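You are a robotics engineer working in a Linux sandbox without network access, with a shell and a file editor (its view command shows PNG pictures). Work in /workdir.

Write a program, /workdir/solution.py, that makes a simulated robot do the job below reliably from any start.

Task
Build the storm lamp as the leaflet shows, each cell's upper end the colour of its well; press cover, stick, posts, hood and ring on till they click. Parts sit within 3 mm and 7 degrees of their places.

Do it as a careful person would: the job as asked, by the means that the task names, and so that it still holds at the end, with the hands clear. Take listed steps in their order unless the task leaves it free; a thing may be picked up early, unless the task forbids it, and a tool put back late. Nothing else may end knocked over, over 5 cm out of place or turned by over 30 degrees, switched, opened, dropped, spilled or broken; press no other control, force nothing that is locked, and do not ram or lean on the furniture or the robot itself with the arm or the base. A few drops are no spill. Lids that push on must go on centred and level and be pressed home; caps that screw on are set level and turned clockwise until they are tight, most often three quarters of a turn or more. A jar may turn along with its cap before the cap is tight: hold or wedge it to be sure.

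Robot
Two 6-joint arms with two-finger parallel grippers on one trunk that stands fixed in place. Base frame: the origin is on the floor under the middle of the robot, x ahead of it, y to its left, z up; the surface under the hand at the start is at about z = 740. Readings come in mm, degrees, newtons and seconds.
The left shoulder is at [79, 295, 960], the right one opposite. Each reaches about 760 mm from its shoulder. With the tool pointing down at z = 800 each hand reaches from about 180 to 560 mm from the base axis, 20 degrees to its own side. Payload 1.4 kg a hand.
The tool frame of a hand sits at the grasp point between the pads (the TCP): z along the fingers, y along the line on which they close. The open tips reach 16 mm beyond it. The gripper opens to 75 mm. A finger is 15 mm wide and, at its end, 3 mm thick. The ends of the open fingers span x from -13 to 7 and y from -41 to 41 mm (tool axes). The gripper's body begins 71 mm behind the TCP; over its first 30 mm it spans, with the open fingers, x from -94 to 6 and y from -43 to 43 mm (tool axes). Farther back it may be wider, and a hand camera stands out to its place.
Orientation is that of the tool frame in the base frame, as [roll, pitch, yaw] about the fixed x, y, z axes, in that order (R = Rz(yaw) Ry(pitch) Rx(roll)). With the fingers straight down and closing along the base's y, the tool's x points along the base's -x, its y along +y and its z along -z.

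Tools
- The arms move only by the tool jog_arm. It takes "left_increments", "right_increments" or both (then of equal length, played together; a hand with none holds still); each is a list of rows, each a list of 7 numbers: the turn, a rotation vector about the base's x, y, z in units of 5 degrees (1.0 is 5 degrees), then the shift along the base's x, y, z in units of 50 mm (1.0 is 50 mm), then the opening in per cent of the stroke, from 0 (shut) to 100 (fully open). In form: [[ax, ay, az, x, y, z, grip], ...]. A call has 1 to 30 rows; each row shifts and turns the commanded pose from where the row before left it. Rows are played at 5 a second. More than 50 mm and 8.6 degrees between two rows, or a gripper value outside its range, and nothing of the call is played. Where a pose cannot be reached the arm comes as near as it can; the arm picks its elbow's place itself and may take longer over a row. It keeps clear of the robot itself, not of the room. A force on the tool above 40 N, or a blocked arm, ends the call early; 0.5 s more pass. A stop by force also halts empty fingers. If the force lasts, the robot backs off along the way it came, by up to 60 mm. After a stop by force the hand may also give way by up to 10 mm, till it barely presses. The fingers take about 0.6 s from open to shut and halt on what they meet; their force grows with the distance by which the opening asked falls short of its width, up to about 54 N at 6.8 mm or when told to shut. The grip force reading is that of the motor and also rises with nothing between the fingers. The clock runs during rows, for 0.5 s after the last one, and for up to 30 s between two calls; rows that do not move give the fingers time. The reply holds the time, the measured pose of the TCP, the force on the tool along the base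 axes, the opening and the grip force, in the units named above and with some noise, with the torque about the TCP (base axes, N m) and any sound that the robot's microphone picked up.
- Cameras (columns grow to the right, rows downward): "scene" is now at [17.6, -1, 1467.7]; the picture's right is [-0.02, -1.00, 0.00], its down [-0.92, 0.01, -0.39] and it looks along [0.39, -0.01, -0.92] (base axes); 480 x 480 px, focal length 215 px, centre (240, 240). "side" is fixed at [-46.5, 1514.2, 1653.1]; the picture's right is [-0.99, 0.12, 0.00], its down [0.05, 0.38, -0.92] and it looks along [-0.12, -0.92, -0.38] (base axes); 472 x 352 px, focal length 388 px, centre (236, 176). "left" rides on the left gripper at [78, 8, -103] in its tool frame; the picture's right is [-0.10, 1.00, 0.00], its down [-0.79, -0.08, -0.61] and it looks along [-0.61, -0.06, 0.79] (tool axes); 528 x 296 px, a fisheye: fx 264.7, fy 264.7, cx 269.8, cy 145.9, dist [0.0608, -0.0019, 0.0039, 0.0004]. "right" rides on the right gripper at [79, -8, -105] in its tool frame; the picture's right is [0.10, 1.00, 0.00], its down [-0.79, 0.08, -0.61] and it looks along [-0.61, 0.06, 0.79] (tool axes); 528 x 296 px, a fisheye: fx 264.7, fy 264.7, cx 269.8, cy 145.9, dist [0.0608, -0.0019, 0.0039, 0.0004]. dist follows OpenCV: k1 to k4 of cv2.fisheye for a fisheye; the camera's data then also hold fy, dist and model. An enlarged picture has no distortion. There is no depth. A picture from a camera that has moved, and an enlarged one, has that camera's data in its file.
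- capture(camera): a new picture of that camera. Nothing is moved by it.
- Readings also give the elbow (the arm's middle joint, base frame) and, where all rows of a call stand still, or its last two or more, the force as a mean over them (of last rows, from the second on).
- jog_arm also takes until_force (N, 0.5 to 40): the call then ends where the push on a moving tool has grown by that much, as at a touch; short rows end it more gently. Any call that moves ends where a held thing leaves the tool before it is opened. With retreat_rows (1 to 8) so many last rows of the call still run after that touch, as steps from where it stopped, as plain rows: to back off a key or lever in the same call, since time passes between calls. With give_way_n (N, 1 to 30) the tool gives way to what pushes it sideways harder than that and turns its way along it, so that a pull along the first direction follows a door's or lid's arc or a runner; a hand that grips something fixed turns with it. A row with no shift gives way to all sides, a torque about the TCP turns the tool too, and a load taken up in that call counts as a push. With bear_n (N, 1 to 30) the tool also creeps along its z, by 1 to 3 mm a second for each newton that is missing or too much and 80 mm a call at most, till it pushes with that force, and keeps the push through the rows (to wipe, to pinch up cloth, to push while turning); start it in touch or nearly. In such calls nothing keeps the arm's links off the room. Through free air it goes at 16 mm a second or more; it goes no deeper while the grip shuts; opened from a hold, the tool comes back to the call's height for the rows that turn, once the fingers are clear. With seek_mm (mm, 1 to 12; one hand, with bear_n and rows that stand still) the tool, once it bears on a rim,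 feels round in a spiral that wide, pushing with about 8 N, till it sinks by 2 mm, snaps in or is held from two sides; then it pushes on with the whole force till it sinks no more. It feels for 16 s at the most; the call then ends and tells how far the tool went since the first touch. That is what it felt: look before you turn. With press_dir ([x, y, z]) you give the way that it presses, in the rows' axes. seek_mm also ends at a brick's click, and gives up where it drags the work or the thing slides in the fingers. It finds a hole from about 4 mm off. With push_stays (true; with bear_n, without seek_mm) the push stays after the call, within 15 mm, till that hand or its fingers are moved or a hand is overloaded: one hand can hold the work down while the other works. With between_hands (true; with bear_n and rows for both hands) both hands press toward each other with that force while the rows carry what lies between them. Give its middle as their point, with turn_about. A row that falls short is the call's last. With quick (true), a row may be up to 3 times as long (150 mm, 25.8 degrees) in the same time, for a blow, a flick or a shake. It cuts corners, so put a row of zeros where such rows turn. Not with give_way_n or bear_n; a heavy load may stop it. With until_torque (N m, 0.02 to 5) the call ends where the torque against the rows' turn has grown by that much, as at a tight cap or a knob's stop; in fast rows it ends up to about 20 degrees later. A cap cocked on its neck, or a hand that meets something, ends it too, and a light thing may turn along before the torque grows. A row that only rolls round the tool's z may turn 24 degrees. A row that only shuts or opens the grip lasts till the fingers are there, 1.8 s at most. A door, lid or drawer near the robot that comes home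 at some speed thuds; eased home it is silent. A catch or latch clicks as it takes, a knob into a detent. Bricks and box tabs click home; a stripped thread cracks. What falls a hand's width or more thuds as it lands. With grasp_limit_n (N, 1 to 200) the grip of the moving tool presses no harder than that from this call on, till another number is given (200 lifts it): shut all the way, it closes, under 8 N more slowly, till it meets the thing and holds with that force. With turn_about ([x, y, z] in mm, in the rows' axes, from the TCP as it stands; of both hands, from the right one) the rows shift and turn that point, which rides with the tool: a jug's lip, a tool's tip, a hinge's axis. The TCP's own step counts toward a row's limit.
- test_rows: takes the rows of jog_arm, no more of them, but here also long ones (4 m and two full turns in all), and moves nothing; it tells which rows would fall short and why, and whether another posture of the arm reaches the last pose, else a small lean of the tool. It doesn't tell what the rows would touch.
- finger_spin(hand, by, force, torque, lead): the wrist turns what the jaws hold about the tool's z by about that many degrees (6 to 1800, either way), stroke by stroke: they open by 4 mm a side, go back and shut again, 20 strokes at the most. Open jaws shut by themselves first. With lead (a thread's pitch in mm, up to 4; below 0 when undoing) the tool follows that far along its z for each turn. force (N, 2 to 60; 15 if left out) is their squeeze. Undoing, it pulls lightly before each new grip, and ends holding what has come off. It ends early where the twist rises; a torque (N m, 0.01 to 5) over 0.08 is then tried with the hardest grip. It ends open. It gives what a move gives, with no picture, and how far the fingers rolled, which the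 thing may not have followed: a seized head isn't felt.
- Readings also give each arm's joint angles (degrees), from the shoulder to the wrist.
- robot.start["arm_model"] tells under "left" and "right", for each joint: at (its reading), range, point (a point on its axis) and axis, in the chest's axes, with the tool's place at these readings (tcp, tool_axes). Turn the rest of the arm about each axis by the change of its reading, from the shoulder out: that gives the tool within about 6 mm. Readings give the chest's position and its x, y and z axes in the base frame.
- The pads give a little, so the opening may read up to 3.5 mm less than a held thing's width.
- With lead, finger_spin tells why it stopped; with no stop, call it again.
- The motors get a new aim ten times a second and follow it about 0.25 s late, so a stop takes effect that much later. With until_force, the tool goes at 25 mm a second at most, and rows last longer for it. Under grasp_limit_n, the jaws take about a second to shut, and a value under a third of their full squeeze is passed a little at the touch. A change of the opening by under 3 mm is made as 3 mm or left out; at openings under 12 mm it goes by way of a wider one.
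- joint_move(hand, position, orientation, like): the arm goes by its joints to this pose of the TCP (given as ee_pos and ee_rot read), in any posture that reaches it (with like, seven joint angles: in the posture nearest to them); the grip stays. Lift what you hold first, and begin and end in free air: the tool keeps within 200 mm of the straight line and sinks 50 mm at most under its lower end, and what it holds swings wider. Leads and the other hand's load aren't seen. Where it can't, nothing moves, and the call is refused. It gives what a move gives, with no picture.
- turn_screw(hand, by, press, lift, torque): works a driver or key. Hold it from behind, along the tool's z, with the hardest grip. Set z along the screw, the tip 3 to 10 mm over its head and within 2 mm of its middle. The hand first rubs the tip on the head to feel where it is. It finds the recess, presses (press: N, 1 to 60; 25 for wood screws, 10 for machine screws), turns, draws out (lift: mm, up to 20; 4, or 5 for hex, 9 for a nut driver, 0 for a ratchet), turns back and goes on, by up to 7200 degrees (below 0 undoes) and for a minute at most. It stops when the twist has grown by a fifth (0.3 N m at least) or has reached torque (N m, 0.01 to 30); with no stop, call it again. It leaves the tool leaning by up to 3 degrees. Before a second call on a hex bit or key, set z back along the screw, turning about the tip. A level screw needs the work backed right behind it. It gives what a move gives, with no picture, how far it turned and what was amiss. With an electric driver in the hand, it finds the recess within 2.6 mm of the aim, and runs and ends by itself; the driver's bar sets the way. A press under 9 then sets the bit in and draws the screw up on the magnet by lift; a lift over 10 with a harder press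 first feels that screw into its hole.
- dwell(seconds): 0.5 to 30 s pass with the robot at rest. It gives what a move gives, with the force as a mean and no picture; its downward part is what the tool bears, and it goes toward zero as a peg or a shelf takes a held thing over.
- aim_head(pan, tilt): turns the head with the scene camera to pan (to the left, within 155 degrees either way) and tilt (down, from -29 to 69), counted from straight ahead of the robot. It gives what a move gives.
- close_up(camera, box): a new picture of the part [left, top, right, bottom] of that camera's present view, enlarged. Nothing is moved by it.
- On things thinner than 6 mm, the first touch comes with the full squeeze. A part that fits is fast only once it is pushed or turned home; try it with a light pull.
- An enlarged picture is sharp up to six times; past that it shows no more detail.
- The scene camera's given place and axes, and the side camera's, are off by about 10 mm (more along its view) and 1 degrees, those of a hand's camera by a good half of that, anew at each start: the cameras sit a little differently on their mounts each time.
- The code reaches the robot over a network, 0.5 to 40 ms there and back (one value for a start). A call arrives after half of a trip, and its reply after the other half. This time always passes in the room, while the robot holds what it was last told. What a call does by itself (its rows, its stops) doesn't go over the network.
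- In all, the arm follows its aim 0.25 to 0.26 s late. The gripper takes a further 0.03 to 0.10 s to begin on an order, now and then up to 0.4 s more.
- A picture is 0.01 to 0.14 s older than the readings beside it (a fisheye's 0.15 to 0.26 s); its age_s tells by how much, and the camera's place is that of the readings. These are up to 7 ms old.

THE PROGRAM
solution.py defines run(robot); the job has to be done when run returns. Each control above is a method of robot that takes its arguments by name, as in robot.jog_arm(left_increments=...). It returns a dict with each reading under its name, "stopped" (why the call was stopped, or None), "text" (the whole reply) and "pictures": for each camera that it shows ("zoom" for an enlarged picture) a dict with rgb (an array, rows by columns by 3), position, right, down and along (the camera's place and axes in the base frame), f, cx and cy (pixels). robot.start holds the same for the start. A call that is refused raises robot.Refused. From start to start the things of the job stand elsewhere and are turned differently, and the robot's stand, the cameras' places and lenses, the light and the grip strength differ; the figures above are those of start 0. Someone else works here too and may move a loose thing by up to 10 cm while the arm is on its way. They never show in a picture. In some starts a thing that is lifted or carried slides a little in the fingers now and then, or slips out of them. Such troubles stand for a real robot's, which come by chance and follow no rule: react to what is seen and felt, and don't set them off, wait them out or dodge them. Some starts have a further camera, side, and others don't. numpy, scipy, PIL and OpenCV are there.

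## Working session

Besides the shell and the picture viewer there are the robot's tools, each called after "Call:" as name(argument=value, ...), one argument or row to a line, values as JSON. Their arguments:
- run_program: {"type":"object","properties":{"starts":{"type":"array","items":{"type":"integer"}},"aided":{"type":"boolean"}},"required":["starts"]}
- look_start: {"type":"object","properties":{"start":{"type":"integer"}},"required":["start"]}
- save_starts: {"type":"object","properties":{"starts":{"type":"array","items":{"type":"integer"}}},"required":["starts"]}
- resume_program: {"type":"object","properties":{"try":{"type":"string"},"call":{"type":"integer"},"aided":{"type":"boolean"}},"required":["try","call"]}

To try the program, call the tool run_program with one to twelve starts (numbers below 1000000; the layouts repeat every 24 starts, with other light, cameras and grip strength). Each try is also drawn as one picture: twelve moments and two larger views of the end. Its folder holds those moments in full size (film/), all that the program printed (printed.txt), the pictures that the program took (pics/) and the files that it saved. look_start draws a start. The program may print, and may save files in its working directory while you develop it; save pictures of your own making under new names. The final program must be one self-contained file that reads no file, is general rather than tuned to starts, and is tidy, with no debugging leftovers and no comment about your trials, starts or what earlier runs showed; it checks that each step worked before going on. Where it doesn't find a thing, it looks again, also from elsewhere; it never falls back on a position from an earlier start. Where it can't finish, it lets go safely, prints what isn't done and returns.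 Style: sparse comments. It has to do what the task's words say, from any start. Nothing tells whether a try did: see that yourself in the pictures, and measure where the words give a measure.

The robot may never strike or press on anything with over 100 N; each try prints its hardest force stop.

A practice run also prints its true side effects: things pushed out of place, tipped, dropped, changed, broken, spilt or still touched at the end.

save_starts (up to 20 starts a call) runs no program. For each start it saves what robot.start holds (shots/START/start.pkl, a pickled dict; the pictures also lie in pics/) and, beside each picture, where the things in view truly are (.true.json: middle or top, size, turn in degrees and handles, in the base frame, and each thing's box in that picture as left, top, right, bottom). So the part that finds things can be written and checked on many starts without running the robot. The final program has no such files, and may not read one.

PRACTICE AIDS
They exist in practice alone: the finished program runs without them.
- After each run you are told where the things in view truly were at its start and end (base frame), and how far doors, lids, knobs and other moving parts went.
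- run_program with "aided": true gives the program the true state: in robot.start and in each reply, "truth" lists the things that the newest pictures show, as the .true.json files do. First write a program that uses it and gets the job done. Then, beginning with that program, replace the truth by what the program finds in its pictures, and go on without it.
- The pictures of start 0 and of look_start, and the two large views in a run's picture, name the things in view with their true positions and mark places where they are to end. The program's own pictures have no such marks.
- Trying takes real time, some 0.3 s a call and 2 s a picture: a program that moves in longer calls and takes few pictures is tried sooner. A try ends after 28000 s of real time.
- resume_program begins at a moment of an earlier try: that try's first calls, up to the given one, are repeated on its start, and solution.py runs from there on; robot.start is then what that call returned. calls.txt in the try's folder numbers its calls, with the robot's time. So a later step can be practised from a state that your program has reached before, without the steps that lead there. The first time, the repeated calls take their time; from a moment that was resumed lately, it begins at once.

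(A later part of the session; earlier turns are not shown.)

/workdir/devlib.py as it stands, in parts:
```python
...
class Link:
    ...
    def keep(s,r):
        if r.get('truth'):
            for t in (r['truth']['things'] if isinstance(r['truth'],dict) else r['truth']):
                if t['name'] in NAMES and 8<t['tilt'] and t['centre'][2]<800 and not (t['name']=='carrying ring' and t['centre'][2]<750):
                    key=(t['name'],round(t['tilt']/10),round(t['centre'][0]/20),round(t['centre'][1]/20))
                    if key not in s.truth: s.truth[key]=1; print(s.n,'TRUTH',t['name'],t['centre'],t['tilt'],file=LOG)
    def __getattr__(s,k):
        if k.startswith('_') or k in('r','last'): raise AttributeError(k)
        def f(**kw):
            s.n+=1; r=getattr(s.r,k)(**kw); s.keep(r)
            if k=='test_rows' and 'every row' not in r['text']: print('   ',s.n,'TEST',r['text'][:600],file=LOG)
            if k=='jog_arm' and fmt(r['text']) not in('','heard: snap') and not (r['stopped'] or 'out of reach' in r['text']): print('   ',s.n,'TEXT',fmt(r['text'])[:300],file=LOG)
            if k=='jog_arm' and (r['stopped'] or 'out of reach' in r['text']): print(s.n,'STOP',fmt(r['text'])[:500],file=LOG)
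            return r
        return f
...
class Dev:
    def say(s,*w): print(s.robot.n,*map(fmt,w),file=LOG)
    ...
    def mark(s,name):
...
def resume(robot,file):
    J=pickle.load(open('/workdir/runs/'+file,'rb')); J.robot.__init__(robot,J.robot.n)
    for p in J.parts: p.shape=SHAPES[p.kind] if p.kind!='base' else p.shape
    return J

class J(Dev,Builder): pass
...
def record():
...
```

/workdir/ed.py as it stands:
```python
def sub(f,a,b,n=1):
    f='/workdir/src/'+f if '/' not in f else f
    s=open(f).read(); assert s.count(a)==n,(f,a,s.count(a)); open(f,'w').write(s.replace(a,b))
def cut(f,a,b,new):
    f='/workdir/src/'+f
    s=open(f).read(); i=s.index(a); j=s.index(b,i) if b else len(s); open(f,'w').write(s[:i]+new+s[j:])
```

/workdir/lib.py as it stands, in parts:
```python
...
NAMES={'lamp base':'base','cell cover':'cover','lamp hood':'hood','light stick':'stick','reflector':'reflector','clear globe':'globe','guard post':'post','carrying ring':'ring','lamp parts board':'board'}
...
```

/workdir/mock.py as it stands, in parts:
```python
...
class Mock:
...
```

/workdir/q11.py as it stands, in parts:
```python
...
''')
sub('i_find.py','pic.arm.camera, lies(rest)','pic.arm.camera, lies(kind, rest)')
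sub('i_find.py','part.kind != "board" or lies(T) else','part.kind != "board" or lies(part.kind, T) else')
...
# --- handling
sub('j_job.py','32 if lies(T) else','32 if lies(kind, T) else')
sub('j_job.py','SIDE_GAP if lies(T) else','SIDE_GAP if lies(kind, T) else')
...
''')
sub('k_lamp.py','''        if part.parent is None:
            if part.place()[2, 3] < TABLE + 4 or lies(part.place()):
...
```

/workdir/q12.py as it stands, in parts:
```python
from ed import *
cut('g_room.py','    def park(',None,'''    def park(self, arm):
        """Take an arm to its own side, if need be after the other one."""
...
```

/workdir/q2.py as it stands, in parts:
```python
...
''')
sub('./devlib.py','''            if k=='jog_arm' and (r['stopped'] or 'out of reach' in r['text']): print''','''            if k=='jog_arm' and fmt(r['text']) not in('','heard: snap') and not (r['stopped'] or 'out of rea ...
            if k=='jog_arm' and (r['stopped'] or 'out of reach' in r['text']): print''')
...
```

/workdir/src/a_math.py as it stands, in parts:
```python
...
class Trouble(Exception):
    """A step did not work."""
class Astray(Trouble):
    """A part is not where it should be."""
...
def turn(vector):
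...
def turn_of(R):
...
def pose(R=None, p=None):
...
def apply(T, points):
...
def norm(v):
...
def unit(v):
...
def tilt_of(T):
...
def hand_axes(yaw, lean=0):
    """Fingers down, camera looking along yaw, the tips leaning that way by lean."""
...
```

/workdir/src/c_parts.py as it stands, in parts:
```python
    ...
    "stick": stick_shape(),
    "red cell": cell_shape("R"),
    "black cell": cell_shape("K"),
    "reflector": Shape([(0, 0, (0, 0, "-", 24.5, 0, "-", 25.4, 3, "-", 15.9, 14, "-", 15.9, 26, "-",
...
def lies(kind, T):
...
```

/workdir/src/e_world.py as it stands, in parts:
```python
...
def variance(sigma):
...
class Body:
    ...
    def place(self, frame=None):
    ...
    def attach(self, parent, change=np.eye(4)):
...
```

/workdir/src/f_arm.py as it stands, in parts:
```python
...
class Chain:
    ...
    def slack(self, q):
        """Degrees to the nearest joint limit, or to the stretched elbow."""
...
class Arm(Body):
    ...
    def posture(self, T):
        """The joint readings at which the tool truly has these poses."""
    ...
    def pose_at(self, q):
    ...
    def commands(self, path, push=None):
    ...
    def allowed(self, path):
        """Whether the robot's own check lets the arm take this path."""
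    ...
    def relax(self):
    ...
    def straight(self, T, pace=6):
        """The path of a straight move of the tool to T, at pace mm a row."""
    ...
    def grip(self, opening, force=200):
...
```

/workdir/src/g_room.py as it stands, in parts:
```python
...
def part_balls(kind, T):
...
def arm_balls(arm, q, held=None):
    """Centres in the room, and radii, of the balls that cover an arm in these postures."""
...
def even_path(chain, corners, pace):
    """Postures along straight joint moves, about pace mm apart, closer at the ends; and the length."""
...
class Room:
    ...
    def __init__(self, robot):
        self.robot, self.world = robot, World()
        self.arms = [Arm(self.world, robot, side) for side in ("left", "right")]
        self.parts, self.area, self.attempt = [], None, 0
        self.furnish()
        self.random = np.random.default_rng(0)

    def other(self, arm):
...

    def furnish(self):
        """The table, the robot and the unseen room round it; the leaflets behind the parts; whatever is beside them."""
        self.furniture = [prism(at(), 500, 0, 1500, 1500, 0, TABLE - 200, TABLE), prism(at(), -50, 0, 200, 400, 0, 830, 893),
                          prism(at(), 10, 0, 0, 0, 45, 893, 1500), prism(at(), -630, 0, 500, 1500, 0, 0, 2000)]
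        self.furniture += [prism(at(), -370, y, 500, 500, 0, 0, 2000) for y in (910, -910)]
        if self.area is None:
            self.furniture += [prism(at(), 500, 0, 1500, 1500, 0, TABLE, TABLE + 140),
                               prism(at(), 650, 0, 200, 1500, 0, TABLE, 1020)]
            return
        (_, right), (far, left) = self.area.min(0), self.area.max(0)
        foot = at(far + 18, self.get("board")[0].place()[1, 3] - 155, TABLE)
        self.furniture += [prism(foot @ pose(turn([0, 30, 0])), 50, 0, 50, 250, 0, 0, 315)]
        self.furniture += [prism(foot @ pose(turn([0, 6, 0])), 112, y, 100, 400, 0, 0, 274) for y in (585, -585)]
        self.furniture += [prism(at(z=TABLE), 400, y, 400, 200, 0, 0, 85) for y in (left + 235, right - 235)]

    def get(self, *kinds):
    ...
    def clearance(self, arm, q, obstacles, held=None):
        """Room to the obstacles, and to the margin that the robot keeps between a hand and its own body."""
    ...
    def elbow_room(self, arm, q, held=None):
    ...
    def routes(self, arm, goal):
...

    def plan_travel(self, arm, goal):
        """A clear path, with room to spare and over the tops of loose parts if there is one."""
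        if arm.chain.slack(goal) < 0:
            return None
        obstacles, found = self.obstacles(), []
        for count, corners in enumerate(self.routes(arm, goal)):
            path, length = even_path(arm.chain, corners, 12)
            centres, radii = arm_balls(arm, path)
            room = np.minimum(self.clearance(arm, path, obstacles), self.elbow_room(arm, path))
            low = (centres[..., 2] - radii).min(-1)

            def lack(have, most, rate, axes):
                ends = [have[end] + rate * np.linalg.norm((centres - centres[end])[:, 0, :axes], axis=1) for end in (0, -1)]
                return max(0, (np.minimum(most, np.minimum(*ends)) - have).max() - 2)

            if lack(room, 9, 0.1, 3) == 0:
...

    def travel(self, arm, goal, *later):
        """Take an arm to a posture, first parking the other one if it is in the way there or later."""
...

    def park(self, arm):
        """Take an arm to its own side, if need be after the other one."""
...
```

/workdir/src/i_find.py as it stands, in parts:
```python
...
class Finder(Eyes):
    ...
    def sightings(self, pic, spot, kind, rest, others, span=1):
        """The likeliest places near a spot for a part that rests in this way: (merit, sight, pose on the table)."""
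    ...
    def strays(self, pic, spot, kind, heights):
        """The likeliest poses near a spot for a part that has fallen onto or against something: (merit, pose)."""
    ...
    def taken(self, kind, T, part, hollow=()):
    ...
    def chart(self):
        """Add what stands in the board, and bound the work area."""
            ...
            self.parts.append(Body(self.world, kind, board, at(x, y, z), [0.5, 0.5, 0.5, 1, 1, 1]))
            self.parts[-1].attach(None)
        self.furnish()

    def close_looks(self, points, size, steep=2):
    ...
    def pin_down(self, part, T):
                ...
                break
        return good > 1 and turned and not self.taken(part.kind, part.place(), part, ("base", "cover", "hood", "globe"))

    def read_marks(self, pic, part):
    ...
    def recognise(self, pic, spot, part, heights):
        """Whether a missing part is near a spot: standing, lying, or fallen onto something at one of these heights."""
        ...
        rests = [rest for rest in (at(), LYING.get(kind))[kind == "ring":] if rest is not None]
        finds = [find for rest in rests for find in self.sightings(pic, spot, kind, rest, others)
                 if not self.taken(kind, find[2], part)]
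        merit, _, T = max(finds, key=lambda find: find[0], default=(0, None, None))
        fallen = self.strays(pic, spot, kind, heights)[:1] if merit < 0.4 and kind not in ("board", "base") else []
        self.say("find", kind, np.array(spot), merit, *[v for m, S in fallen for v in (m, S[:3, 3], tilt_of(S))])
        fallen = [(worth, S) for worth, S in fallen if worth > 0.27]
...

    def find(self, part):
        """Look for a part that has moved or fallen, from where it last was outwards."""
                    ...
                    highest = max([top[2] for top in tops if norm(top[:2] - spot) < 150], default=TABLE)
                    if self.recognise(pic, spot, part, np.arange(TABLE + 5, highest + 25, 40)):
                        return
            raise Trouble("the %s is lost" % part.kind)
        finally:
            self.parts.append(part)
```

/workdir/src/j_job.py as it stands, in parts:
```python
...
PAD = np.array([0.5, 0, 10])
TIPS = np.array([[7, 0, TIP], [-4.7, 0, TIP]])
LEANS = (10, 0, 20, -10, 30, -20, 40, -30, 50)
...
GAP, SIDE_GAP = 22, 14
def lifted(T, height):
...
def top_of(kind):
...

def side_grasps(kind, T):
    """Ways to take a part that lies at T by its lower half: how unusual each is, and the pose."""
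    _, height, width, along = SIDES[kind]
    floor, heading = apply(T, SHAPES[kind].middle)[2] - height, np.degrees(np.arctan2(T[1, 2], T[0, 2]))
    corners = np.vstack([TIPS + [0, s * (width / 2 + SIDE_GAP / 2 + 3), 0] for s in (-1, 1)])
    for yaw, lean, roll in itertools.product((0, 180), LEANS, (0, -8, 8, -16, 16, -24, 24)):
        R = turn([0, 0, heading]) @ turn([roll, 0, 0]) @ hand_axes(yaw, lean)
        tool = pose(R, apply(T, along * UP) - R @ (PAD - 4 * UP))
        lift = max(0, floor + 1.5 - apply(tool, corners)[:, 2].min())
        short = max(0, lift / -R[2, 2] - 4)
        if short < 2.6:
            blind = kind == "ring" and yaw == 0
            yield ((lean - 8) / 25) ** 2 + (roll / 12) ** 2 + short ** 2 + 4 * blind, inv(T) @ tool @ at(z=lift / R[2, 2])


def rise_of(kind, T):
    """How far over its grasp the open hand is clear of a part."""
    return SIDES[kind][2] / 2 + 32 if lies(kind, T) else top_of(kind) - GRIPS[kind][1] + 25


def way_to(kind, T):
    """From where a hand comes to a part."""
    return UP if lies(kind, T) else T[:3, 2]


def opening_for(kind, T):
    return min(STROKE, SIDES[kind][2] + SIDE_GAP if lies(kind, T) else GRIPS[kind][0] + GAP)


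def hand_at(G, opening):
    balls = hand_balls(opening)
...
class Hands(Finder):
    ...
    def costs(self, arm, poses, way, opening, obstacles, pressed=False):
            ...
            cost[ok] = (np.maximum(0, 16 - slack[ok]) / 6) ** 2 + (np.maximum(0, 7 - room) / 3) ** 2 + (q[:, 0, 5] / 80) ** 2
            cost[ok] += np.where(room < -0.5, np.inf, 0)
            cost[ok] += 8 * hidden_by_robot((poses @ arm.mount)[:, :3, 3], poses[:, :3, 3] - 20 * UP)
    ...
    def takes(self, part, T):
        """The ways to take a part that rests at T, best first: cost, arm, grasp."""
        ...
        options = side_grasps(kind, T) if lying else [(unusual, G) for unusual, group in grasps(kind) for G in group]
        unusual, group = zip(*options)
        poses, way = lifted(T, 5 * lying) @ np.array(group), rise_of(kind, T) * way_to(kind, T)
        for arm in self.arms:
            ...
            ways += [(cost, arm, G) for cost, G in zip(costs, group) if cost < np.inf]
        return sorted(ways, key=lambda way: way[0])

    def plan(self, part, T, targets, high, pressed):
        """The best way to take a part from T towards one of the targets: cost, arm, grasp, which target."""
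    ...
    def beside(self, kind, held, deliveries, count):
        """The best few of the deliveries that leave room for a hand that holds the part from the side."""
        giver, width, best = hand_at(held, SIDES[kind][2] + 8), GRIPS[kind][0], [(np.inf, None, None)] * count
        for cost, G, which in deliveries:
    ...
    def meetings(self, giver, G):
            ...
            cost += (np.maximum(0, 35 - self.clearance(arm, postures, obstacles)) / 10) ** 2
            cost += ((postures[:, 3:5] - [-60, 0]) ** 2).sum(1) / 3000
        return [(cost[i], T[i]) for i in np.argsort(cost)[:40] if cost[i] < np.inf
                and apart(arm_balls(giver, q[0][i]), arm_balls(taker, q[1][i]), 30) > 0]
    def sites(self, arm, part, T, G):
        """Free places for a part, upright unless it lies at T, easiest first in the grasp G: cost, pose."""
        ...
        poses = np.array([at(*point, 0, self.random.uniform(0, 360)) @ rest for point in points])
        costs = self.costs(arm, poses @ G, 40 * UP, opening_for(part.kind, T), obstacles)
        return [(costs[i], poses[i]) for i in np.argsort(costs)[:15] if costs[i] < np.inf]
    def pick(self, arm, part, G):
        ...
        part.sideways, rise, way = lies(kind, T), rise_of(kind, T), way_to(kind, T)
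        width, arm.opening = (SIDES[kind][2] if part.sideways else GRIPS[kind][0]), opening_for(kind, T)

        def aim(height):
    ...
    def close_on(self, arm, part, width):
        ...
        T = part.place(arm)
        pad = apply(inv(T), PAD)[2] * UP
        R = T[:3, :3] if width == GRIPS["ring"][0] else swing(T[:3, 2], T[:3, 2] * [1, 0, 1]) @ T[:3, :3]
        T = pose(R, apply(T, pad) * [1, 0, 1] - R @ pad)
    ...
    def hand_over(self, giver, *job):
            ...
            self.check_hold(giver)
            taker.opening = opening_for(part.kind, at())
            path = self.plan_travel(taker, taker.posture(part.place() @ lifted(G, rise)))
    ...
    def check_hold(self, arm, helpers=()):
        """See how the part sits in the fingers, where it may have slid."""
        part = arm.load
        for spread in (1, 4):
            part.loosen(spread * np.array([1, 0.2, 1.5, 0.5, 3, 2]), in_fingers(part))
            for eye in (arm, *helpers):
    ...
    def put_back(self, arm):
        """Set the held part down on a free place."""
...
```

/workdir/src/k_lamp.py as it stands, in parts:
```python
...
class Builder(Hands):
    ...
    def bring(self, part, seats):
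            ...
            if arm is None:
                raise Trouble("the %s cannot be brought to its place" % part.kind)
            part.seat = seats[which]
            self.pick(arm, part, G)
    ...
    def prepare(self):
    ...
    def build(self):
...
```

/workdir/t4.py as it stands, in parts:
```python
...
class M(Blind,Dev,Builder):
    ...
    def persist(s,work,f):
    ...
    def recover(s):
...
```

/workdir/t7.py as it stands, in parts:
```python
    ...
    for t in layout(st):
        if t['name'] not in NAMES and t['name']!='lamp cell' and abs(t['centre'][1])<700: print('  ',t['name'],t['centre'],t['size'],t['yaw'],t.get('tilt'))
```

```bash
cd /workdir; cat >> devlib.py <<'E'

def truth_near(j,part):
    name={'red cell':'lamp cell','black cell':'lamp cell'}.get(part.kind) or [k for k,v in NAMES.items() if v==part.kind][0]
    return [(t['centre'],t['tilt']) for t in getattr(j.robot,'things',[]) if t['name']==name]
def stress(robot,kinds,seed):
    j=J(Link(robot)); rng=np.random.default_rng(seed); j.persist(j.survey,'survey'); j.chart(); j.mark('s0'); res=[]
    def take(part):
        part.seat=None; ways=j.takes(part,part.place())
        if not ways: raise Trouble('no grasp')
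        _,arm,G=ways[0]; j.say('take',part.kind,ways[0][0],tilt_of(part.place())); j.pick(arm,part,G); return True
    for kind in kinds:
        part=j.get(kind)[rng.integers(len(j.get(kind)))]; j.astray=[]
        try:
            j.persist(lambda:take(part),'first take'); arm=part.parent
            for _ in range(60):
                G=j.root.place()@at(*rng.normal(0,15,2),75 if kind in CELLS else 100,rng.uniform(0,360))
                goal=arm.posture(G@inv(part.T)) if not part.sideways else arm.posture(at(*(G[:3,3]-part.place()[:3,3]))@arm.place())
                path=j.plan_travel(arm,goal) if j.elbow_room(arm,goal)>5 else None
                if path is not None: break
            else: path=arm.straight(lifted(arm.place(),20))
            k=int(len(path)*rng.uniform(.1,1)); rows=arm.rows(arm.commands(path)[0][:k+3])[0]; arm.command=arm.rows(arm.commands(path)[0][:k+3])[1]
            rows=[r[:6]+[0 if i<len(rows)-3 else min(100,(arm.span+14)/.75)] for i,r in enumerate(rows)]
            arm.load=None; arm.opening=min(75,arm.span+14); arm.jog(rows,path[:k+3]); arm.relax(); part.attach(None); n0=j.robot.n
            j.say('DROP',kind,part.place()[:3,3]); j.mark('drop'); j.astray=[part]; j.attempt=1
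            try: j.recover(); found='found'
            except Trouble as e: found='LOST'
            mid=apply(part.place(),part.shape.middle); tr=min(truth_near(j,part),key=lambda t:norm(mid-t[0]),default=None)
            r='%s %s %d calls est %s tilt %.0f true %s'%(kind,found,j.robot.n-n0,mid.round(),tilt_of(part.place()),tr if found=='found' else truth_near(j,part))
            if found=='found':
                j.astray=[]
                def again():
                    if part.parent is None: take(part)
                    if part.kind in TOPPLES and not part.sideways: part.parent.grip(40); part.parent.load=None; j.parts.remove(part); return True
                    j.put_back(part.parent); return True
                try: j.persist(again,'again'); r+=' | ok (%d)'%j.attempt
                except Trouble as e: r+=' | '+str(e)
            else: j.parts.remove(part)
        except Trouble as e: r='%s: %s'%(kind,e)
        j.say('RESULT',r); print(r)
        for arm in j.arms:
            if arm.load is not None: arm.grip(60); j.parts.remove(arm.load); arm.load=None
E
python - <<'E'
from ed import *
sub('./devlib.py','''        if r.get('truth'):
''','''        if r.get('truth'):
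            new=r['truth']['things'] if isinstance(r['truth'],dict) else r['truth']; names={t['name'] for t in new}
            s.things=[t for t in s.__dict__.get('things',[]) if t['name'] not in names]+list(new)
''')
sub('./devlib.py',"k in('r','last')","k in('r','last','things')")
sub('./devlib.py',"    for p in J.parts: p.shape","    for a in J.arms: a.unsure=getattr(a,'unsure',variance([3]*3+[.1]*15))\n    for p in J.parts: p.shape")
E
cat > solution.py <<'E'
import sys; sys.path.insert(0,'/workdir')
from devlib import *
def run(robot):
    h=int(abs(robot.start['left_ee_pos'][0]*10+robot.start['right_ee_pos'][1]*10)); rng=np.random.default_rng(h)
    record(); stress(robot,['black cell','red cell','black cell']+list(rng.permutation(['cover','reflector','hood','globe','stick','post','ring']))[:5],h)
E
```

```text
(no output)
```

Call:
run_program(
  starts=[4,8,16,19],
  aided=true,
)

```text
start 4: the program ran to its end; ended at 983 s after 532 calls; force stops 0; side effects: sl globe on the floor; picture: runs/033_start4/film.png
truly, at the start (base frame, mm): lamp base middle [300.0, -9.0, 757.0], turned 87.0 degrees; lamp cell middle [244.0, 262.0, 765.0], turned 164.0 degrees; lamp cell middle [437.0, -13.0, 765.0], turned 91.0 degrees; lamp cell middle [226.0, 89.0, 770.0], turned 90.0 degrees; lamp cell middle [291.0, 90.0, 770.0], turned 90.0 degrees; reflector middle [337.0, -311.0, 753.0], turned 179.0 degrees; clear globe middle [413.0, -326.0, 784.0], turned -76.0 degrees; cell cover middle [211.0, -152.0, 770.0], turned -131.0 degrees; light stick middle [426.0, 170.0, 781.0], turned -90.0 degrees; guard post middle [361.0, 170.0, 798.0], turned -90.0 degrees; guard post middle [361.0, 90.0, 798.0], turned -90.0 degrees; lamp hood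 middle [390.0, -143.0, 756.0], turned -37.0 degrees; carrying ring middle [357.0, 265.0, 748.0], turned -55.0 degrees; lamp parts board middle [326.0, 130.0, 749.0], turned -90.0 degrees; storm lamp leaflet middle [574.0, 2.0, 873.0], turned -90.0 degrees; cross divider middle [262.0, 485.0, 782.0], turned -90.0 degrees
truly, at the end (base frame, mm): 
black cell found 14 calls est [292.  77. 784.] tilt 0 true ([287.0, 75.0, 783.0], 180) | ok (0)
red cell found 7 calls est [369. -86. 753.] tilt 90 true ([437.0, -13.0, 765.0], 0) | ok (0)
black cell found 16 calls est [233. 100. 769.] tilt 64 true ([226.0, 89.0, 770.0], 180) | ok (0)
cover found 14 calls est [ 217. -149.  770.] tilt 0 true ([211.0, -152.0, 770.0], 0) | ok (0)
post found 31 calls est [376. 164. 798.] tilt 9 true ([361.0, 170.0, 798.0], 0) | ok (0)
reflector found 8 calls est [ 353. -312.  753.] tilt 0 true ([337.0, -311.0, 753.0], 0) | ok (0)
globe found 36 calls est [ 551. -358.  769.] tilt 89 true ([413.0, -326.0, 784.0], 0) | again: no grasp
hood found 52 calls est [309. -60. 753.] tilt 147 true ([390.0, -143.0, 756.0], 0) | again: no grasp

start 8: the program ran to its end; ended at 1071 s after 530 calls; force stops 0; side effects: sl stick on the floor; picture: runs/033_start8/film.png
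truly, at the start (base frame, mm): lamp base middle [349.0, -55.0, 757.0], turned 176.0 degrees; lamp cell middle [401.0, 261.0, 765.0], turned -57.0 degrees; lamp cell middle [455.0, 208.0, 765.0], turned 90.0 degrees; lamp cell middle [265.0, 70.0, 770.0], turned 90.0 degrees; lamp cell middle [330.0, 70.0, 770.0], turned 90.0 degrees; reflector middle [314.0, -363.0, 753.0], turned -173.0 degrees; clear globe middle [408.0, -423.0, 784.0], turned 17.0 degrees; cell cover middle [286.0, -204.0, 770.0], turned -125.0 degrees; light stick middle [465.0, 150.0, 781.0], turned -90.0 degrees; guard post middle [400.0, 150.0, 798.0], turned -90.0 degrees; guard post middle [400.0, 70.0, 798.0], turned -90.0 degrees; lamp hood middle [436.0, -197.0, 756.0], turned -41.0 degrees; carrying ring middle [474.0, 16.0, 748.0], turned -97.0 degrees; cross divider middle [260.0, 435.0, 782.0], turned -90.0 degrees; cross divider middle [312.0, 435.0, 782.0], turned -90.0 degrees; cross divider middle [364.0, 435.0, 782.0], turned -90.0 degrees
truly, at the end (base frame, mm): lamp base middle [349.0, -55.0, 757.0], turned 176.0 degrees; lamp cell middle [539.0, 224.0, 756.0], turned -100.0 degrees; lamp cell middle [455.0, 208.0, 765.0], turned 90.0 degrees; lamp cell middle [265.0, 70.0, 770.0], turned 90.0 degrees; lamp cell middle [388.0, -319.0, 753.0], turned 88.0 degrees; reflector middle [311.0, -319.0, 753.0], turned 74.0 degrees; clear globe middle [408.0, -423.0, 784.0], turned 17.0 degrees; cell cover middle [286.0, -204.0, 770.0], turned -125.0 degrees; light stick middle [228.0, 914.0, 8.0], turned 103.0 degrees; guard post middle [400.0, 150.0, 798.0], turned -90.0 degrees; guard post middle [260.0, -92.0, 745.0], turned 170.0 degrees; lamp hood middle [426.0, -191.0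, 756.0], turned -33.0 degrees; carrying ring middle [418.0, 12.0, 748.0], turned -133.0 degrees; storm lamp leaflet middle [624.0, -48.0, 873.0], turned -90.0 degrees; lamp parts board middle [365.0, 110.0, 749.0], turned -90.0 degrees; cross divider middle [364.0, 435.0, 782.0], turned -90.0 degrees
black cell found 9 calls est [294.  -2. 753.] tilt 90 true ([293.0, 3.0, 753.0], 90) | ok (0)
red cell found 17 calls est [546. 221. 754.] tilt 91 true ([539.0, 224.0, 756.0], 91) | again: no grasp
black cell found 7 calls est [ 387. -313.  752.] tilt 89 true ([387.0, -312.0, 753.0], 90) | ok (0)
stick LOST 105 calls est [196.  66. 716.] tilt 78 true [([228.0, 914.0, 8.0], 90)]
ring found 17 calls est [409.  25. 740.] tilt 74 true ([418.0, 12.0, 748.0], 101) | again: no grasp
post found 9 calls est [408.  70. 763.] tilt 90 true ([404.0, 72.0, 763.0], 90) | ok (0)
reflector found 13 calls est [ 436. -122.  753.] tilt 0 true ([433.0, -118.0, 753.0], 0) | ok (0)
hood found 7 calls est [ 443. -202.  756.] tilt 0 true ([441.0, -198.0, 756.0], 0) | ok (0)

start 16: the program ran to its end; ended at 1116 s after 604 calls; force stops 0; side effects: none; picture: runs/033_start16/film.png
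truly, at the start (base frame, mm): lamp base middle [383.0, -112.0, 757.0], turned -87.0 degrees; lamp cell middle [401.0, 169.0, 765.0], turned 6.0 degrees; lamp cell middle [456.0, 159.0, 765.0], turned -80.0 degrees; lamp cell middle [265.0, 20.0, 770.0], turned 90.0 degrees; lamp cell middle [330.0, 20.0, 770.0], turned 90.0 degrees; reflector middle [336.0, -471.0, 753.0], turned 26.0 degrees; clear globe middle [455.0, -431.0, 784.0], turned 81.0 degrees; cell cover middle [266.0, -261.0, 770.0], turned -120.0 degrees; light stick middle [465.0, 100.0, 781.0], turned -90.0 degrees; guard post middle [400.0, 100.0, 798.0], turned -90.0 degrees; guard post middle [400.0, 20.0, 798.0], turned -90.0 degrees; lamp hood middle [436.0, -264.0, 756.0], turned -46.0 degrees; carrying ring middle [286.0, -53.0, 748.0], turned -131.0 degrees; cross divider middle [312.0, 385.0, 782.0], turned -90.0 degrees; cross divider middle [260.0, 385.0, 782.0], turned -90.0 degrees; cross divider middle [364.0, 385.0, 782.0], turned -90.0 degrees
truly, at the end (base frame, mm): lamp base middle [383.0, -112.0, 757.0], turned -87.0 degrees; lamp cell middle [401.0, 169.0, 765.0], turned 6.0 degrees; lamp cell middle [512.0, -25.0, 753.0], turned 167.0 degrees; lamp cell middle [285.0, -128.0, 765.0], turned 79.0 degrees; lamp cell middle [83.0, -209.0, 59.0], turned -161.0 degrees; reflector middle [325.0, -436.0, 753.0], turned 52.0 degrees; clear globe middle [402.0, -390.0, 784.0], turned 65.0 degrees; cell cover middle [305.0, -257.0, 770.0], turned -56.0 degrees; light stick middle [440.0, 96.0, 766.0], turned -138.0 degrees; guard post middle [400.0, 101.0, 798.0], turned -88.0 degrees; guard post middle [400.0, 20.0, 798.0], turned -90.0 degrees; lamp hood middle [436.0, -264.0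, 756.0], turned -46.0 degrees; carrying ring middle [336.0, -165.0, 748.0], turned 179.0 degrees; lamp parts board middle [365.0, 60.0, 749.0], turned -90.0 degrees; skimming bowl leaflet middle [626.0, -535.0, 873.0], turned 90.0 degrees; storm lamp leaflet middle [624.0, -98.0, 873.0], turned -90.0 degrees
black cell LOST 121 calls est [254. 356. 736.] tilt 75 true [([401.0, 169.0, 765.0], 0), ([456.0, 159.0, 765.0], 0), ([265.0, 20.0, 770.0], 180), ([83.0, -209.0, 59.0], 90)]
red cell found 13 calls est [507. -22. 753.] tilt 90 true ([512.0, -25.0, 753.0], 90) | again: no grasp
black cell found 7 calls est [257.  20. 770.] tilt 0 true ([265.0, 20.0, 770.0], 180) | ok (0)
cover found 7 calls est [ 314. -313.  770.] tilt 0 true ([318.0, -313.0, 770.0], 0) | ok (0)
stick found 8 calls est [428.  92. 767.] tilt 90 true ([437.0, 90.0, 766.0], 90) | again: no place for the stick
ring found 14 calls est [284. -53. 748.] tilt 100 true ([288.0, -52.0, 748.0], 101) | again: no place for the ring
globe found 7 calls est [ 450. -434.  785.] tilt 0 true ([453.0, -435.0, 784.0], 0) | ok (0)
reflector found 7 calls est [ 335. -462.  753.] tilt 0 true ([335.0, -462.0, 753.0], 0) | ok (0)

start 19: the program ran to its end; ended at 1395 s after 760 calls; force stops 0; side effects: sl globe on the floor; picture: runs/033_start19/film.png
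truly, at the start (base frame, mm): lamp base middle [450.0, -57.0, 757.0], turned 83.0 degrees; lamp cell middle [306.0, 147.0, 770.0], turned 90.0 degrees; lamp cell middle [297.0, 207.0, 765.0], turned -47.0 degrees; lamp cell middle [306.0, 67.0, 770.0], turned 90.0 degrees; lamp cell middle [371.0, 67.0, 770.0], turned 90.0 degrees; reflector middle [352.0, -336.0, 753.0], turned -96.0 degrees; clear globe middle [505.0, -350.0, 784.0], turned 117.0 degrees; cell cover middle [318.0, -221.0, 770.0], turned -138.0 degrees; light stick middle [506.0, 147.0, 781.0], turned -90.0 degrees; guard post middle [441.0, 147.0, 798.0], turned -90.0 degrees; guard post middle [441.0, 67.0, 798.0], turned -90.0 degrees; lamp hood middle [489.0, -206.0, 756.0], turned -45.0 degrees; carrying ring middle [487.0, 295.0, 748.0], turned -102.0 degrees; lamp parts board middle [406.0, 107.0, 749.0], turned -90.0 degrees; cross divider middle [310.0, 435.0, 782.0], turned -90.0 degrees; cross divider middle [362.0, 435.0, 782.0], turned -90.0 degrees
truly, at the end (base frame, mm): lamp base middle [450.0, -57.0, 757.0], turned 84.0 degrees; lamp cell middle [305.0, 149.0, 770.0], turned 90.0 degrees; lamp cell middle [373.0, 237.0, 753.0], turned -88.0 degrees; lamp cell middle [376.0, -36.0, 753.0], turned 171.0 degrees; lamp cell middle [280.0, 0.0, 753.0], turned 139.0 degrees; reflector middle [361.0, -128.0, 753.0], turned -108.0 degrees; clear globe middle [-1.0, -291.0, 28.0], turned 133.0 degrees; cell cover middle [318.0, -221.0, 770.0], turned -138.0 degrees; light stick middle [553.0, -21.0, 748.0], turned 141.0 degrees; guard post middle [440.0, 149.0, 798.0], turned -90.0 degrees; guard post middle [440.0, 69.0, 798.0], turned -90.0 degrees; lamp hood middle [453.0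, -191.0, 756.0], turned 17.0 degrees; carrying ring middle [470.0, -318.0, 748.0], turned 90.0 degrees; storm lamp leaflet middle [674.0, -48.0, 873.0], turned -90.0 degrees; lamp parts board middle [405.0, 109.0, 749.0], turned -90.0 degrees; cross divider middle [362.0, 435.0, 782.0], turned -90.0 degrees
black cell found 8 calls est [323. -99. 752.] tilt 90 true ([331.0, -91.0, 753.0], 90) | ok (0)
red cell found 8 calls est [256. 208. 752.] tilt 91 true ([255.0, 212.0, 753.0], 90) | ok (0)
black cell found 8 calls est [387. -52. 752.] tilt 89 true ([394.0, -39.0, 753.0], 90) | again: no grasp
reflector found 7 calls est [ 434. -153.  753.] tilt 0 true ([441.0, -142.0, 753.0], 0) | ok (1)
hood found 13 calls est [ 470. -139.  776.] tilt 26 true ([479.0, -127.0, 775.0], 25) | ok (0)
globe found 201 calls est [695. 292. 768.] tilt 90 true ([-1.0, -291.0, 28.0], 90) | again: no grasp
ring found 14 calls est [420.  -3. 749.] tilt 100 true ([424.0, 9.0, 748.0], 101) | ok (1)
stick found 10 calls est [546. -38. 748.] tilt 90 true ([553.0, -21.0, 748.0], 90) | again: no grasp
```

```bash
cd /workdir; grep -n -A22 "DROP ring" runs/033_start8/log.txt | cut -c1-150 | head -34; grep -n -B12 "no place for the ring" runs/033_start16/log.txt | cut -c1-150 | head -16; grep -n -A40 "DROP post" runs/033_start4/log.txt | grep -E "find|pin|inspect|take|TRUTH" | cut -c1-150
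```

```text
210:366 DROP ring [346.7 -41.4 871.5]
211-366 ===== drop t=252
212-370 view 112 1.34
213-373 find ring [316.9 -36.5] 0 0.39 [385.8  49.  741.4] 77.09
214-375 view 117 1.32
215-    378 l ring score 0.28 n 176 sur 4 [  6.  -15.6   1.3  -8.4   3.1   1.9]
216-378 pin ring 1 [391.9  47.7 727.6] 69.17
217-380 view 81 1.64
218-    383 r ring score 0.34 n 113 sur 18 [ 2.9  6.5  0.5  6.8  1.4 -0.1]
219-383 pin ring 2 [391.4  49.1 731.6] 74.48
220-383 TROUBLE no grasp
221-384 TROUBLE no grasp
222-385 TROUBLE no grasp
223-386 TROUBLE no grasp
224-387 TROUBLE no grasp
225-387 TROUBLE no grasp
226-387 TROUBLE no grasp
227-387 TROUBLE no grasp
228-387 RESULT ring found 17 calls est [409.  25. 740.] tilt 74 true ([418.0, 12.0, 748.0], 101) | again: no grasp
229-387 take post 0.02 0.17
230-    390 l base score 0.35 n 313 sur 1 [ 0.8  0.5 -1.3  0.4 -0.4  0.3]
231-    390 l red cell score 0.53 n 58 sur 0 [-0.3  0.9 -0.4  0.3  0.3  0.1]
232-    390 l red cell score 0.53 n 65 sur 2 [-0.7  0.9 -1.3  0.2  0.1 -0. ]
340-490 view 82 1.59
341-    493 l ring score 0.43 n 101 sur 7 [ 1.6  3.   2.1  2.2 -0.5  3.9]
342-493 pin ring 2 [307.  -73.1 753.5] 100.30
343-493 take ring 0.06 100.30
344-    496 l red cell score 0.47 n 59 sur 2 [ 1.7  1.3 -1.1 -0.2  0.4  0.2]
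345-    496 l black cell score 0.46 n 75 sur 0 [ 0.7 -0.8 -0.6 -0.1 -0.1  0. ]
346-    497 l ring score 0.36 n 291 sur 2 [ 0.3  0.9  0.9  0.7 -0.1  0.7]
347-    500 l ring score 0.35 n 289 sur 3 [ 0.   0.5  2.3  0.5 -0.  -0.1]
348-    503 l ring score 0.34 n 290 sur 3 [-0.9  0.1  1.6 -0.5  0.6  0.8]
349-507 width 18.60
350-508 TRUTH carrying ring [287.0, -51.0, 782.0] 100
351-    509 l ring score 0.38 n 278 sur 0 [ 0.2 -0.2  0.2  0.3 -0.6  0.1]
352:509 TROUBLE no place for the ring
353:510 TROUBLE no place for the ring
354:511 TROUBLE no place for the ring
355:512 TROUBLE no place for the ring
158-319 find post [371.3 167.4] 0.11 0.33 [477.4 173.3 758.7] 65.20
161-322 pin post 1 [472.4 154.9 755.2] 55.67
164-327 pin post 1 [472.4 154.9 755.2] 55.67
167-332 pin post 1 [472.4 154.9 755.2] 55.67
169-335 find post [390. 200.] 0.19 0.43 [387.  161.6 744.9] 3.25
172-338 pin post 1 [375.  168.1 746.1] 8.65
175-343 pin post 2 [370.3 169.9 750. ] 9.21
176-343 take post 0.02 9.21
185-358 take reflector 0.14 0.03
```

```bash
cd /workdir; cat > q13.py <<'E'
from ed import *
cut('i_find.py','''        finds = [find for rest in rests for find in self.sightings(pic, spot, kind, rest, others)
''','''        self.say("find"''','''
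        def resting(spot, span):
            finds = [(merit, T) for rest in rests for merit, _, T in self.sightings(pic, spot, kind, rest, others, span)
                     if not self.taken(kind, T, part)]
            return max(finds, key=lambda find: find[0], default=(0, None))

        merit, T = resting(spot, 1)
        fallen = self.strays(pic, spot, kind, heights)[:1] if merit < 0.4 and kind not in ("board", "base") else []
        for _, S in fallen:
            merit, T = max((merit, T), resting(apply(S, part.shape.middle)[:2], 0), key=lambda find: find[0])
''')
sub('i_find.py','''        return good > 1 and turned and not self.taken(part.kind, part.place(), part, ("base", "cover", "hood", "globe"))
''','''        balls = part_balls(part.kind, part.place())
        return (good > 1 and turned and (balls[:, 2] - balls[:, 3]).min() > TABLE - 7
                and not self.taken(part.kind, part.place(), part, ("base", "cover", "hood", "globe")))
''')
sub('i_find.py','''        finally:
            self.parts.append(part)
''','''        finally:
            self.parts.append(part)
        self.furnish(part)
''')
sub('i_find.py','''                    if self.recognise(pic, spot, part, np.arange(TABLE + 5, highest + 25, 40)):
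                        return
            raise Trouble("the %s is lost" % part.kind)
        finally:
            self.parts.append(part)
        self.furnish(part)
''','''                    if self.recognise(pic, spot, part, np.arange(TABLE + 5, highest + 25, 40)):
                        return self.furnish(part_balls(part.kind, part.place())[:, :2] if part.kind != "board" else ())
            raise Trouble("the %s is lost" % part.kind)
        finally:
            self.parts.append(part)
''')
sub('g_room.py','''    def furnish(self):
''','''    def furnish(self, reached=()):
''')
sub('g_room.py','''        (_, right), (far, left) = self.area.min(0), self.area.max(0)
        foot = at(far + 18, self.get("board")[0].place()[1, 3] - 155, TABLE)
''','''        self.reached += list(reached)
        bounds = np.vstack([self.area, *self.reached])
        (_, right), (far, left) = bounds.min(0), bounds.max(0)
        foot = at(far + 18, self.leaflet, TABLE)
''')
sub('g_room.py','''        self.parts, self.area, self.attempt = [], None, 0
''','''        self.parts, self.attempt = [], 0
        self.area, self.reached, self.leaflet = None, [], None
''')
sub('i_find.py','''            self.parts[-1].attach(None)
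        self.furnish()''','''            self.parts[-1].attach(None)
        self.leaflet = board.T[1, 3] - 155
        self.furnish()''')
# level, low routes
cut('g_room.py','    def plan_travel(','    def travel(','''    def level_routes(self, arm, goal):
        """Ways that keep a carried part level and low: straight or round something, rising at once or late."""
        A, B = arm.place() @ arm.load.T, arm.pose_at(goal) @ arm.load.T
        a, b, spin = A[:3, 3], B[:3, 3], turn_of(B @ inv(A))
        along, far = unit(b - a)[:2], norm((b - a)[:2])
        heights = {round(z) for z in (a[2], b[2], *(min(a[2], b[2]) + np.array([12, 28, 50]))) if z > min(a[2], b[2]) - 1}
        for z, aside, late in itertools.product(heights, (0, 35, -35, 70, -70, 110, -110), (0, 95)):
            if far > 1.2 * (abs(aside) + late) and (not late or z < b[2] - 10):
                top, end = max(z, b[2]), b[:2] - late * unit(along)
                middle = (a[:2] + end) / 2 + aside * unit(along)[::-1] * [1, -1]
                corners = np.array([a, [*a[:2], z], [*middle, z], [*end, z], [*end, top], [*b[:2], top], b])
                points = np.vstack([np.linspace(p, q, int(norm(q - p) / 30) + 2)[1:] for p, q in zip(corners, corners[1:])])
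                gone = np.cumsum(np.linalg.norm(np.diff([a, *points], axis=0) * [1, 1, 0.2], axis=1) + 1e-3)
                q = arm.posture(np.array([pose(turn(spin * s) @ A[:3, :3], p) for p, s in zip(points, gone / gone[-1])]) @ inv(arm.load.T))
                if arm.chain.slack(q).min() > 3 and np.abs(np.diff([arm.q, *q], axis=0)).max() < 60:
                    yield [arm.q, *q[:-1], goal]

    def plan_travel(self, arm, goal):
        """A clear path with room to spare: with a load low and slow, else over the tops of loose parts."""
        if arm.chain.slack(goal) < 0:
            return None
        obstacles, found, loaded = self.obstacles(), [], arm.load is not None
        level = list(self.level_routes(arm, goal)) if loaded else []
        for count, corners in enumerate(itertools.chain(level, self.routes(arm, goal)), -len(level)):
            path, length = even_path(arm.chain, corners, 12)
            centres, radii = arm_balls(arm, path)
            room = np.minimum(self.clearance(arm, path, obstacles), self.elbow_room(arm, path))
            low = (centres[..., 2] - radii).min(-1) - TABLE

            def lack(have, most, rate, axes):
                ends = [have[end] + rate * np.linalg.norm((centres - centres[end])[:, 0, :axes], axis=1) for end in (0, -1)]
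                return max(0, (np.minimum(most, np.minimum(*ends)) - have).max() - 2)

            if lack(room, 9, 0.1, 3) == 0:
                risk = 40 * lack(room, 22, 0.3, 3) + (0 if loaded else 10 * lack(low, 95, 0.8, 2))
                found.append((length * (low.mean() / 40 + (count >= 0) if loaded else 1) + risk, count, corners))
                if count >= 0 and risk < 30 or count > 30 and len(found) > 5:
                    break
        for _, _, corners in sorted(found)[:4]:
            path = even_path(arm.chain, corners, 16 if loaded else 36)[0][1:]
            if arm.allowed(path):
                return path

''')
# more ways to take a lying part
cut('j_job.py','def side_grasps(','def rise_of(','''def side_grasps(kind, T):
    """Ways to take a part that lies at T, best by its lower half: how unusual each is, and the pose."""
    (_, height, width, along), middle = SIDES[kind], SHAPES[kind].middle[2]
    floor, heading = apply(T, middle * UP)[2] - height, np.degrees(np.arctan2(T[1, 2], T[0, 2]))
    places = [(0, along, 0, width)] + [(8, z, 0, width) for z in (middle, 2 * middle - 12, 14) if kind != "ring"]
    places += [(8, middle, 90, 2 * middle)] * (kind in CELLS)
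    for (odd, along, across, width), yaw, lean, roll in itertools.product(places, (0, 180), LEANS, (0, -8, 8, -16, 16, -24, 24)):
        corners = np.vstack([TIPS + [0, s * (width / 2 + SIDE_GAP / 2 + 3), 0] for s in (-1, 1)])
        R = turn([0, 0, heading + across]) @ turn([roll, 0, 0]) @ hand_axes(yaw, lean)
        tool = pose(R, apply(T, along * UP) - R @ (PAD - 4 * UP))
        lift = max(0, floor + 1.5 - apply(tool, corners)[:, 2].min())
        short = max(0, lift / -R[2, 2] - 4)
        if short < 2.6 and not (across and roll):
            odd += 4 * (kind == "ring" and yaw == 0)
            yield odd + ((lean - 8) / 25) ** 2 + (roll / 12) ** 2 + short ** 2, inv(T) @ tool @ at(z=lift / R[2, 2])


def endwise(G):
    return abs(G[2, 1]) > 0.8


def span_of(kind, T, G):
    return top_of(kind) if endwise(G) else SIDES[kind][2] if lies(kind, T) else GRIPS[kind][0]


''')
cut('j_job.py','def opening_for(','def hand_at(','''def opening_for(kind, T, G):
    return min(STROKE, span_of(kind, T, G) + (SIDE_GAP if lies(kind, T) else GAP))


''')
cut('j_job.py','''        unusual, group = zip(*options)
''','''        return sorted(ways, key=lambda way: way[0])

    def plan(''','''        way = rise_of(kind, T) * way_to(kind, T)
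        for opening, group in itertools.groupby(options, lambda option: opening_for(kind, T, option[1])):
            unusual, group = zip(*group)
            for arm in self.arms:
                costs = unusual + self.costs(arm, lifted(T, 5 * lying) @ np.array(group), way, opening, self.obstacles(part))
                ways += [(cost, arm, G) for cost, G in zip(costs, group) if cost < np.inf]
''')
sub('j_job.py','''        giver, width, best = hand_at(held, SIDES[kind][2] + 8), GRIPS''','''        giver, width, best = hand_at(held, span_of(kind, LYING[kind], held) + 8), GRIPS''')
sub('j_job.py','40 * UP, opening_for(part.kind, T), obstacles)','40 * UP, opening_for(part.kind, T, G), obstacles)')
sub('j_job.py','''        width, arm.opening = (SIDES[kind][2] if part.sideways else GRIPS[kind][0]), opening_for(kind, T)
''','''        width, arm.opening = span_of(kind, T, G), opening_for(kind, T, G)
''')
sub('j_job.py','taker.opening = opening_for(part.kind, at())','taker.opening = opening_for(part.kind, at(), G)')
sub('j_job.py','''        pad = apply(inv(T), PAD)[2] * UP
        R = T[:3, :3] if width == GRIPS["ring"][0] else swing''','''        pad = part.shape.middle if endwise(inv(T)) else apply(inv(T), PAD)[2] * UP
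        R = T[:3, :3] if endwise(inv(T)) or width == GRIPS["ring"][0] else swing''')
sub('j_job.py','''np.where(room < -0.5, np.inf, 0)''','''np.where(room < min(-0.5, 2 - self.attempt), np.inf, 0)''')
sub('j_job.py','''        part = arm.load
        for _, T in self.sites(arm''','''        part = arm.load
        self.park(self.other(arm))
        for _, T in self.sites(arm''')
sub('j_job.py','''            cost += ((postures[:, 3:5] - [-60, 0]) ** 2).sum(1) / 3000
''','''            cost += ((postures[:, 3:5] - [-60, 0]) ** 2).sum(1) / 3000 + (T[:, 2, 3] - TABLE) / 250
''')
sub('k_lamp.py','''                raise Trouble("the %s cannot be brought to its place" % part.kind)
''','''                raise Astray(part) if self.attempt % 3 == 1 else Trouble("the %s cannot be brought to its place" % part.kind)
''')
sub('./devlib.py',"    for a in J.arms: a.unsure","    if not hasattr(J,'reached'): J.reached=[]; J.leaflet=J.get('board')[0].T[1,3]-155\n    for a in J.arms: a.unsure")
sub('./devlib.py',"        if not ways: raise Trouble('no grasp')","        if not ways: raise Astray(part) if j.attempt%3==1 else Trouble('no grasp')")
sub('./devlib.py',"75 if kind in CELLS else 100,rng","{'red cell':51,'black cell':51,'cover':72}.get(kind,100),rng")
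E
python q13.py; cat > t11.py <<'E'
from t4 import *
class N(M):
    def plan_travel(s,arm,goal):
        t=time.time(); p=super().plan_travel(arm,goal)
        if arm.load is not None and p is not None:
            T=np.array([arm.pose_at(q) for q in p])@arm.load.T
            s.out.append('%s:%d rows z%.0f/%.0f tilt%.0f %.1fs;'%(arm.load.kind[:3],len(p),T[:,2,3].mean()-TABLE,T[:,2,3].max()-TABLE,max(map(tilt_of,T)),time.time()-t))
        return p
for st in map(int,sys.argv[1:]):
    j=N(Link(Mock(st))); j.st=st; j.out=[]; j.prepare(); j.build(); print(st,' '.join(j.out))
E
OMP_NUM_THREADS=1 python t11.py 2 5 & OMP_NUM_THREADS=1 python t11.py 16 9; wait
```

```text
2 |RELAY 11>1 rin:20 rows z49/50 tilt101 0.1s; bla:23 rows z51/51 tilt0 0.2s; bla:29 rows z51/51 tilt0 0.4s; red:51 rows z50/51 tilt0 0.9s; red:47 rows z60/63 tilt0 0.6s; cov:52 rows z58/72 tilt0 1.0s; sti:40 rows z65/103 tilt0 0.6s; ref:36 rows z100/160 tilt0 1.1s; glo:40 rows z95/161 tilt0 1.7s; pos:29 rows z77/95 tilt0 0.3s; pos:38 rows z87/95 tilt0 2.1s; hoo:34 rows z124/180 tilt0 0.8s; |rin 1l13 |pas 4r10 rin:55 rows z142/166 tilt100 1.1s; rin:34 rows z198/204 tilt36 0.3s;
5 bla:15 rows z47/51 tilt0 0.2s; bla:19 rows z45/51 tilt0 0.2s; red:42 rows z76/85 tilt0 0.6s; red:18 rows z50/51 tilt0 0.2s; cov:35 rows z68/72 tilt0 0.7s; sti:26 rows z72/103 tilt0 0.4s; ref:47 rows z90/160 tilt0 0.9s; glo:37 rows z103/161 tilt0 0.9s; pos:53 rows z88/115 tilt10 1.3s; |pos 7l40 pos:36 rows z75/95 tilt0 0.4s; hoo:42 rows z148/180 tilt0 0.7s; |rin 4l10 |pas 8r30 rin:36 rows z61/121 tilt100 0.4s; rin:48 rows z160/204 tilt35 0.8s;
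16 |RELAY 12>1 rin:11 rows z49/50 tilt101 0.1s; bla:14 rows z47/51 tilt0 0.3s; bla:19 rows z46/51 tilt0 0.4s; red:37 rows z75/85 tilt0 0.5s; red:49 rows z47/51 tilt0 0.6s; cov:28 rows z66/72 tilt0 0.6s; sti:40 rows z67/103 tilt0 0.7s; ref:47 rows z85/160 tilt0 1.0s; glo:43 rows z100/161 tilt0 1.9s; pos:45 rows z106/182 tilt32 1.1s; pos:40 rows z71/95 tilt0 0.3s; hoo:45 rows z147/180 tilt0 0.9s; |rin 1l10 |pas 5r10 rin:44 rows z147/210 tilt110 1.3s; rin:49 rows z174/204 tilt56 0.8s;
9 bla:15 rows z50/51 tilt0 0.3s; |RELAY 14>0 bla:40 rows z36/37 tilt0 0.5s; bla:12 rows z49/51 tilt0 0.2s; red:43 rows z75/85 tilt0 0.6s; red:48 rows z61/63 tilt0 1.2s; cov:44 rows z57/72 tilt0 1.2s; sti:27 rows z71/103 tilt0 0.6s; ref:46 rows z130/160 tilt0 1.0s; glo:39 rows z102/161 tilt0 1.6s; pos:36 rows z120/166 tilt10 0.6s; pos:35 rows z70/95 tilt0 0.4s; hoo:52 rows z149/180 tilt0 0.9s; |rin 2r10 |pas 5l20 rin:90 rows z216/418 tilt127 4.8s; rin:39 rows z191/204 tilt32 0.3s;
```

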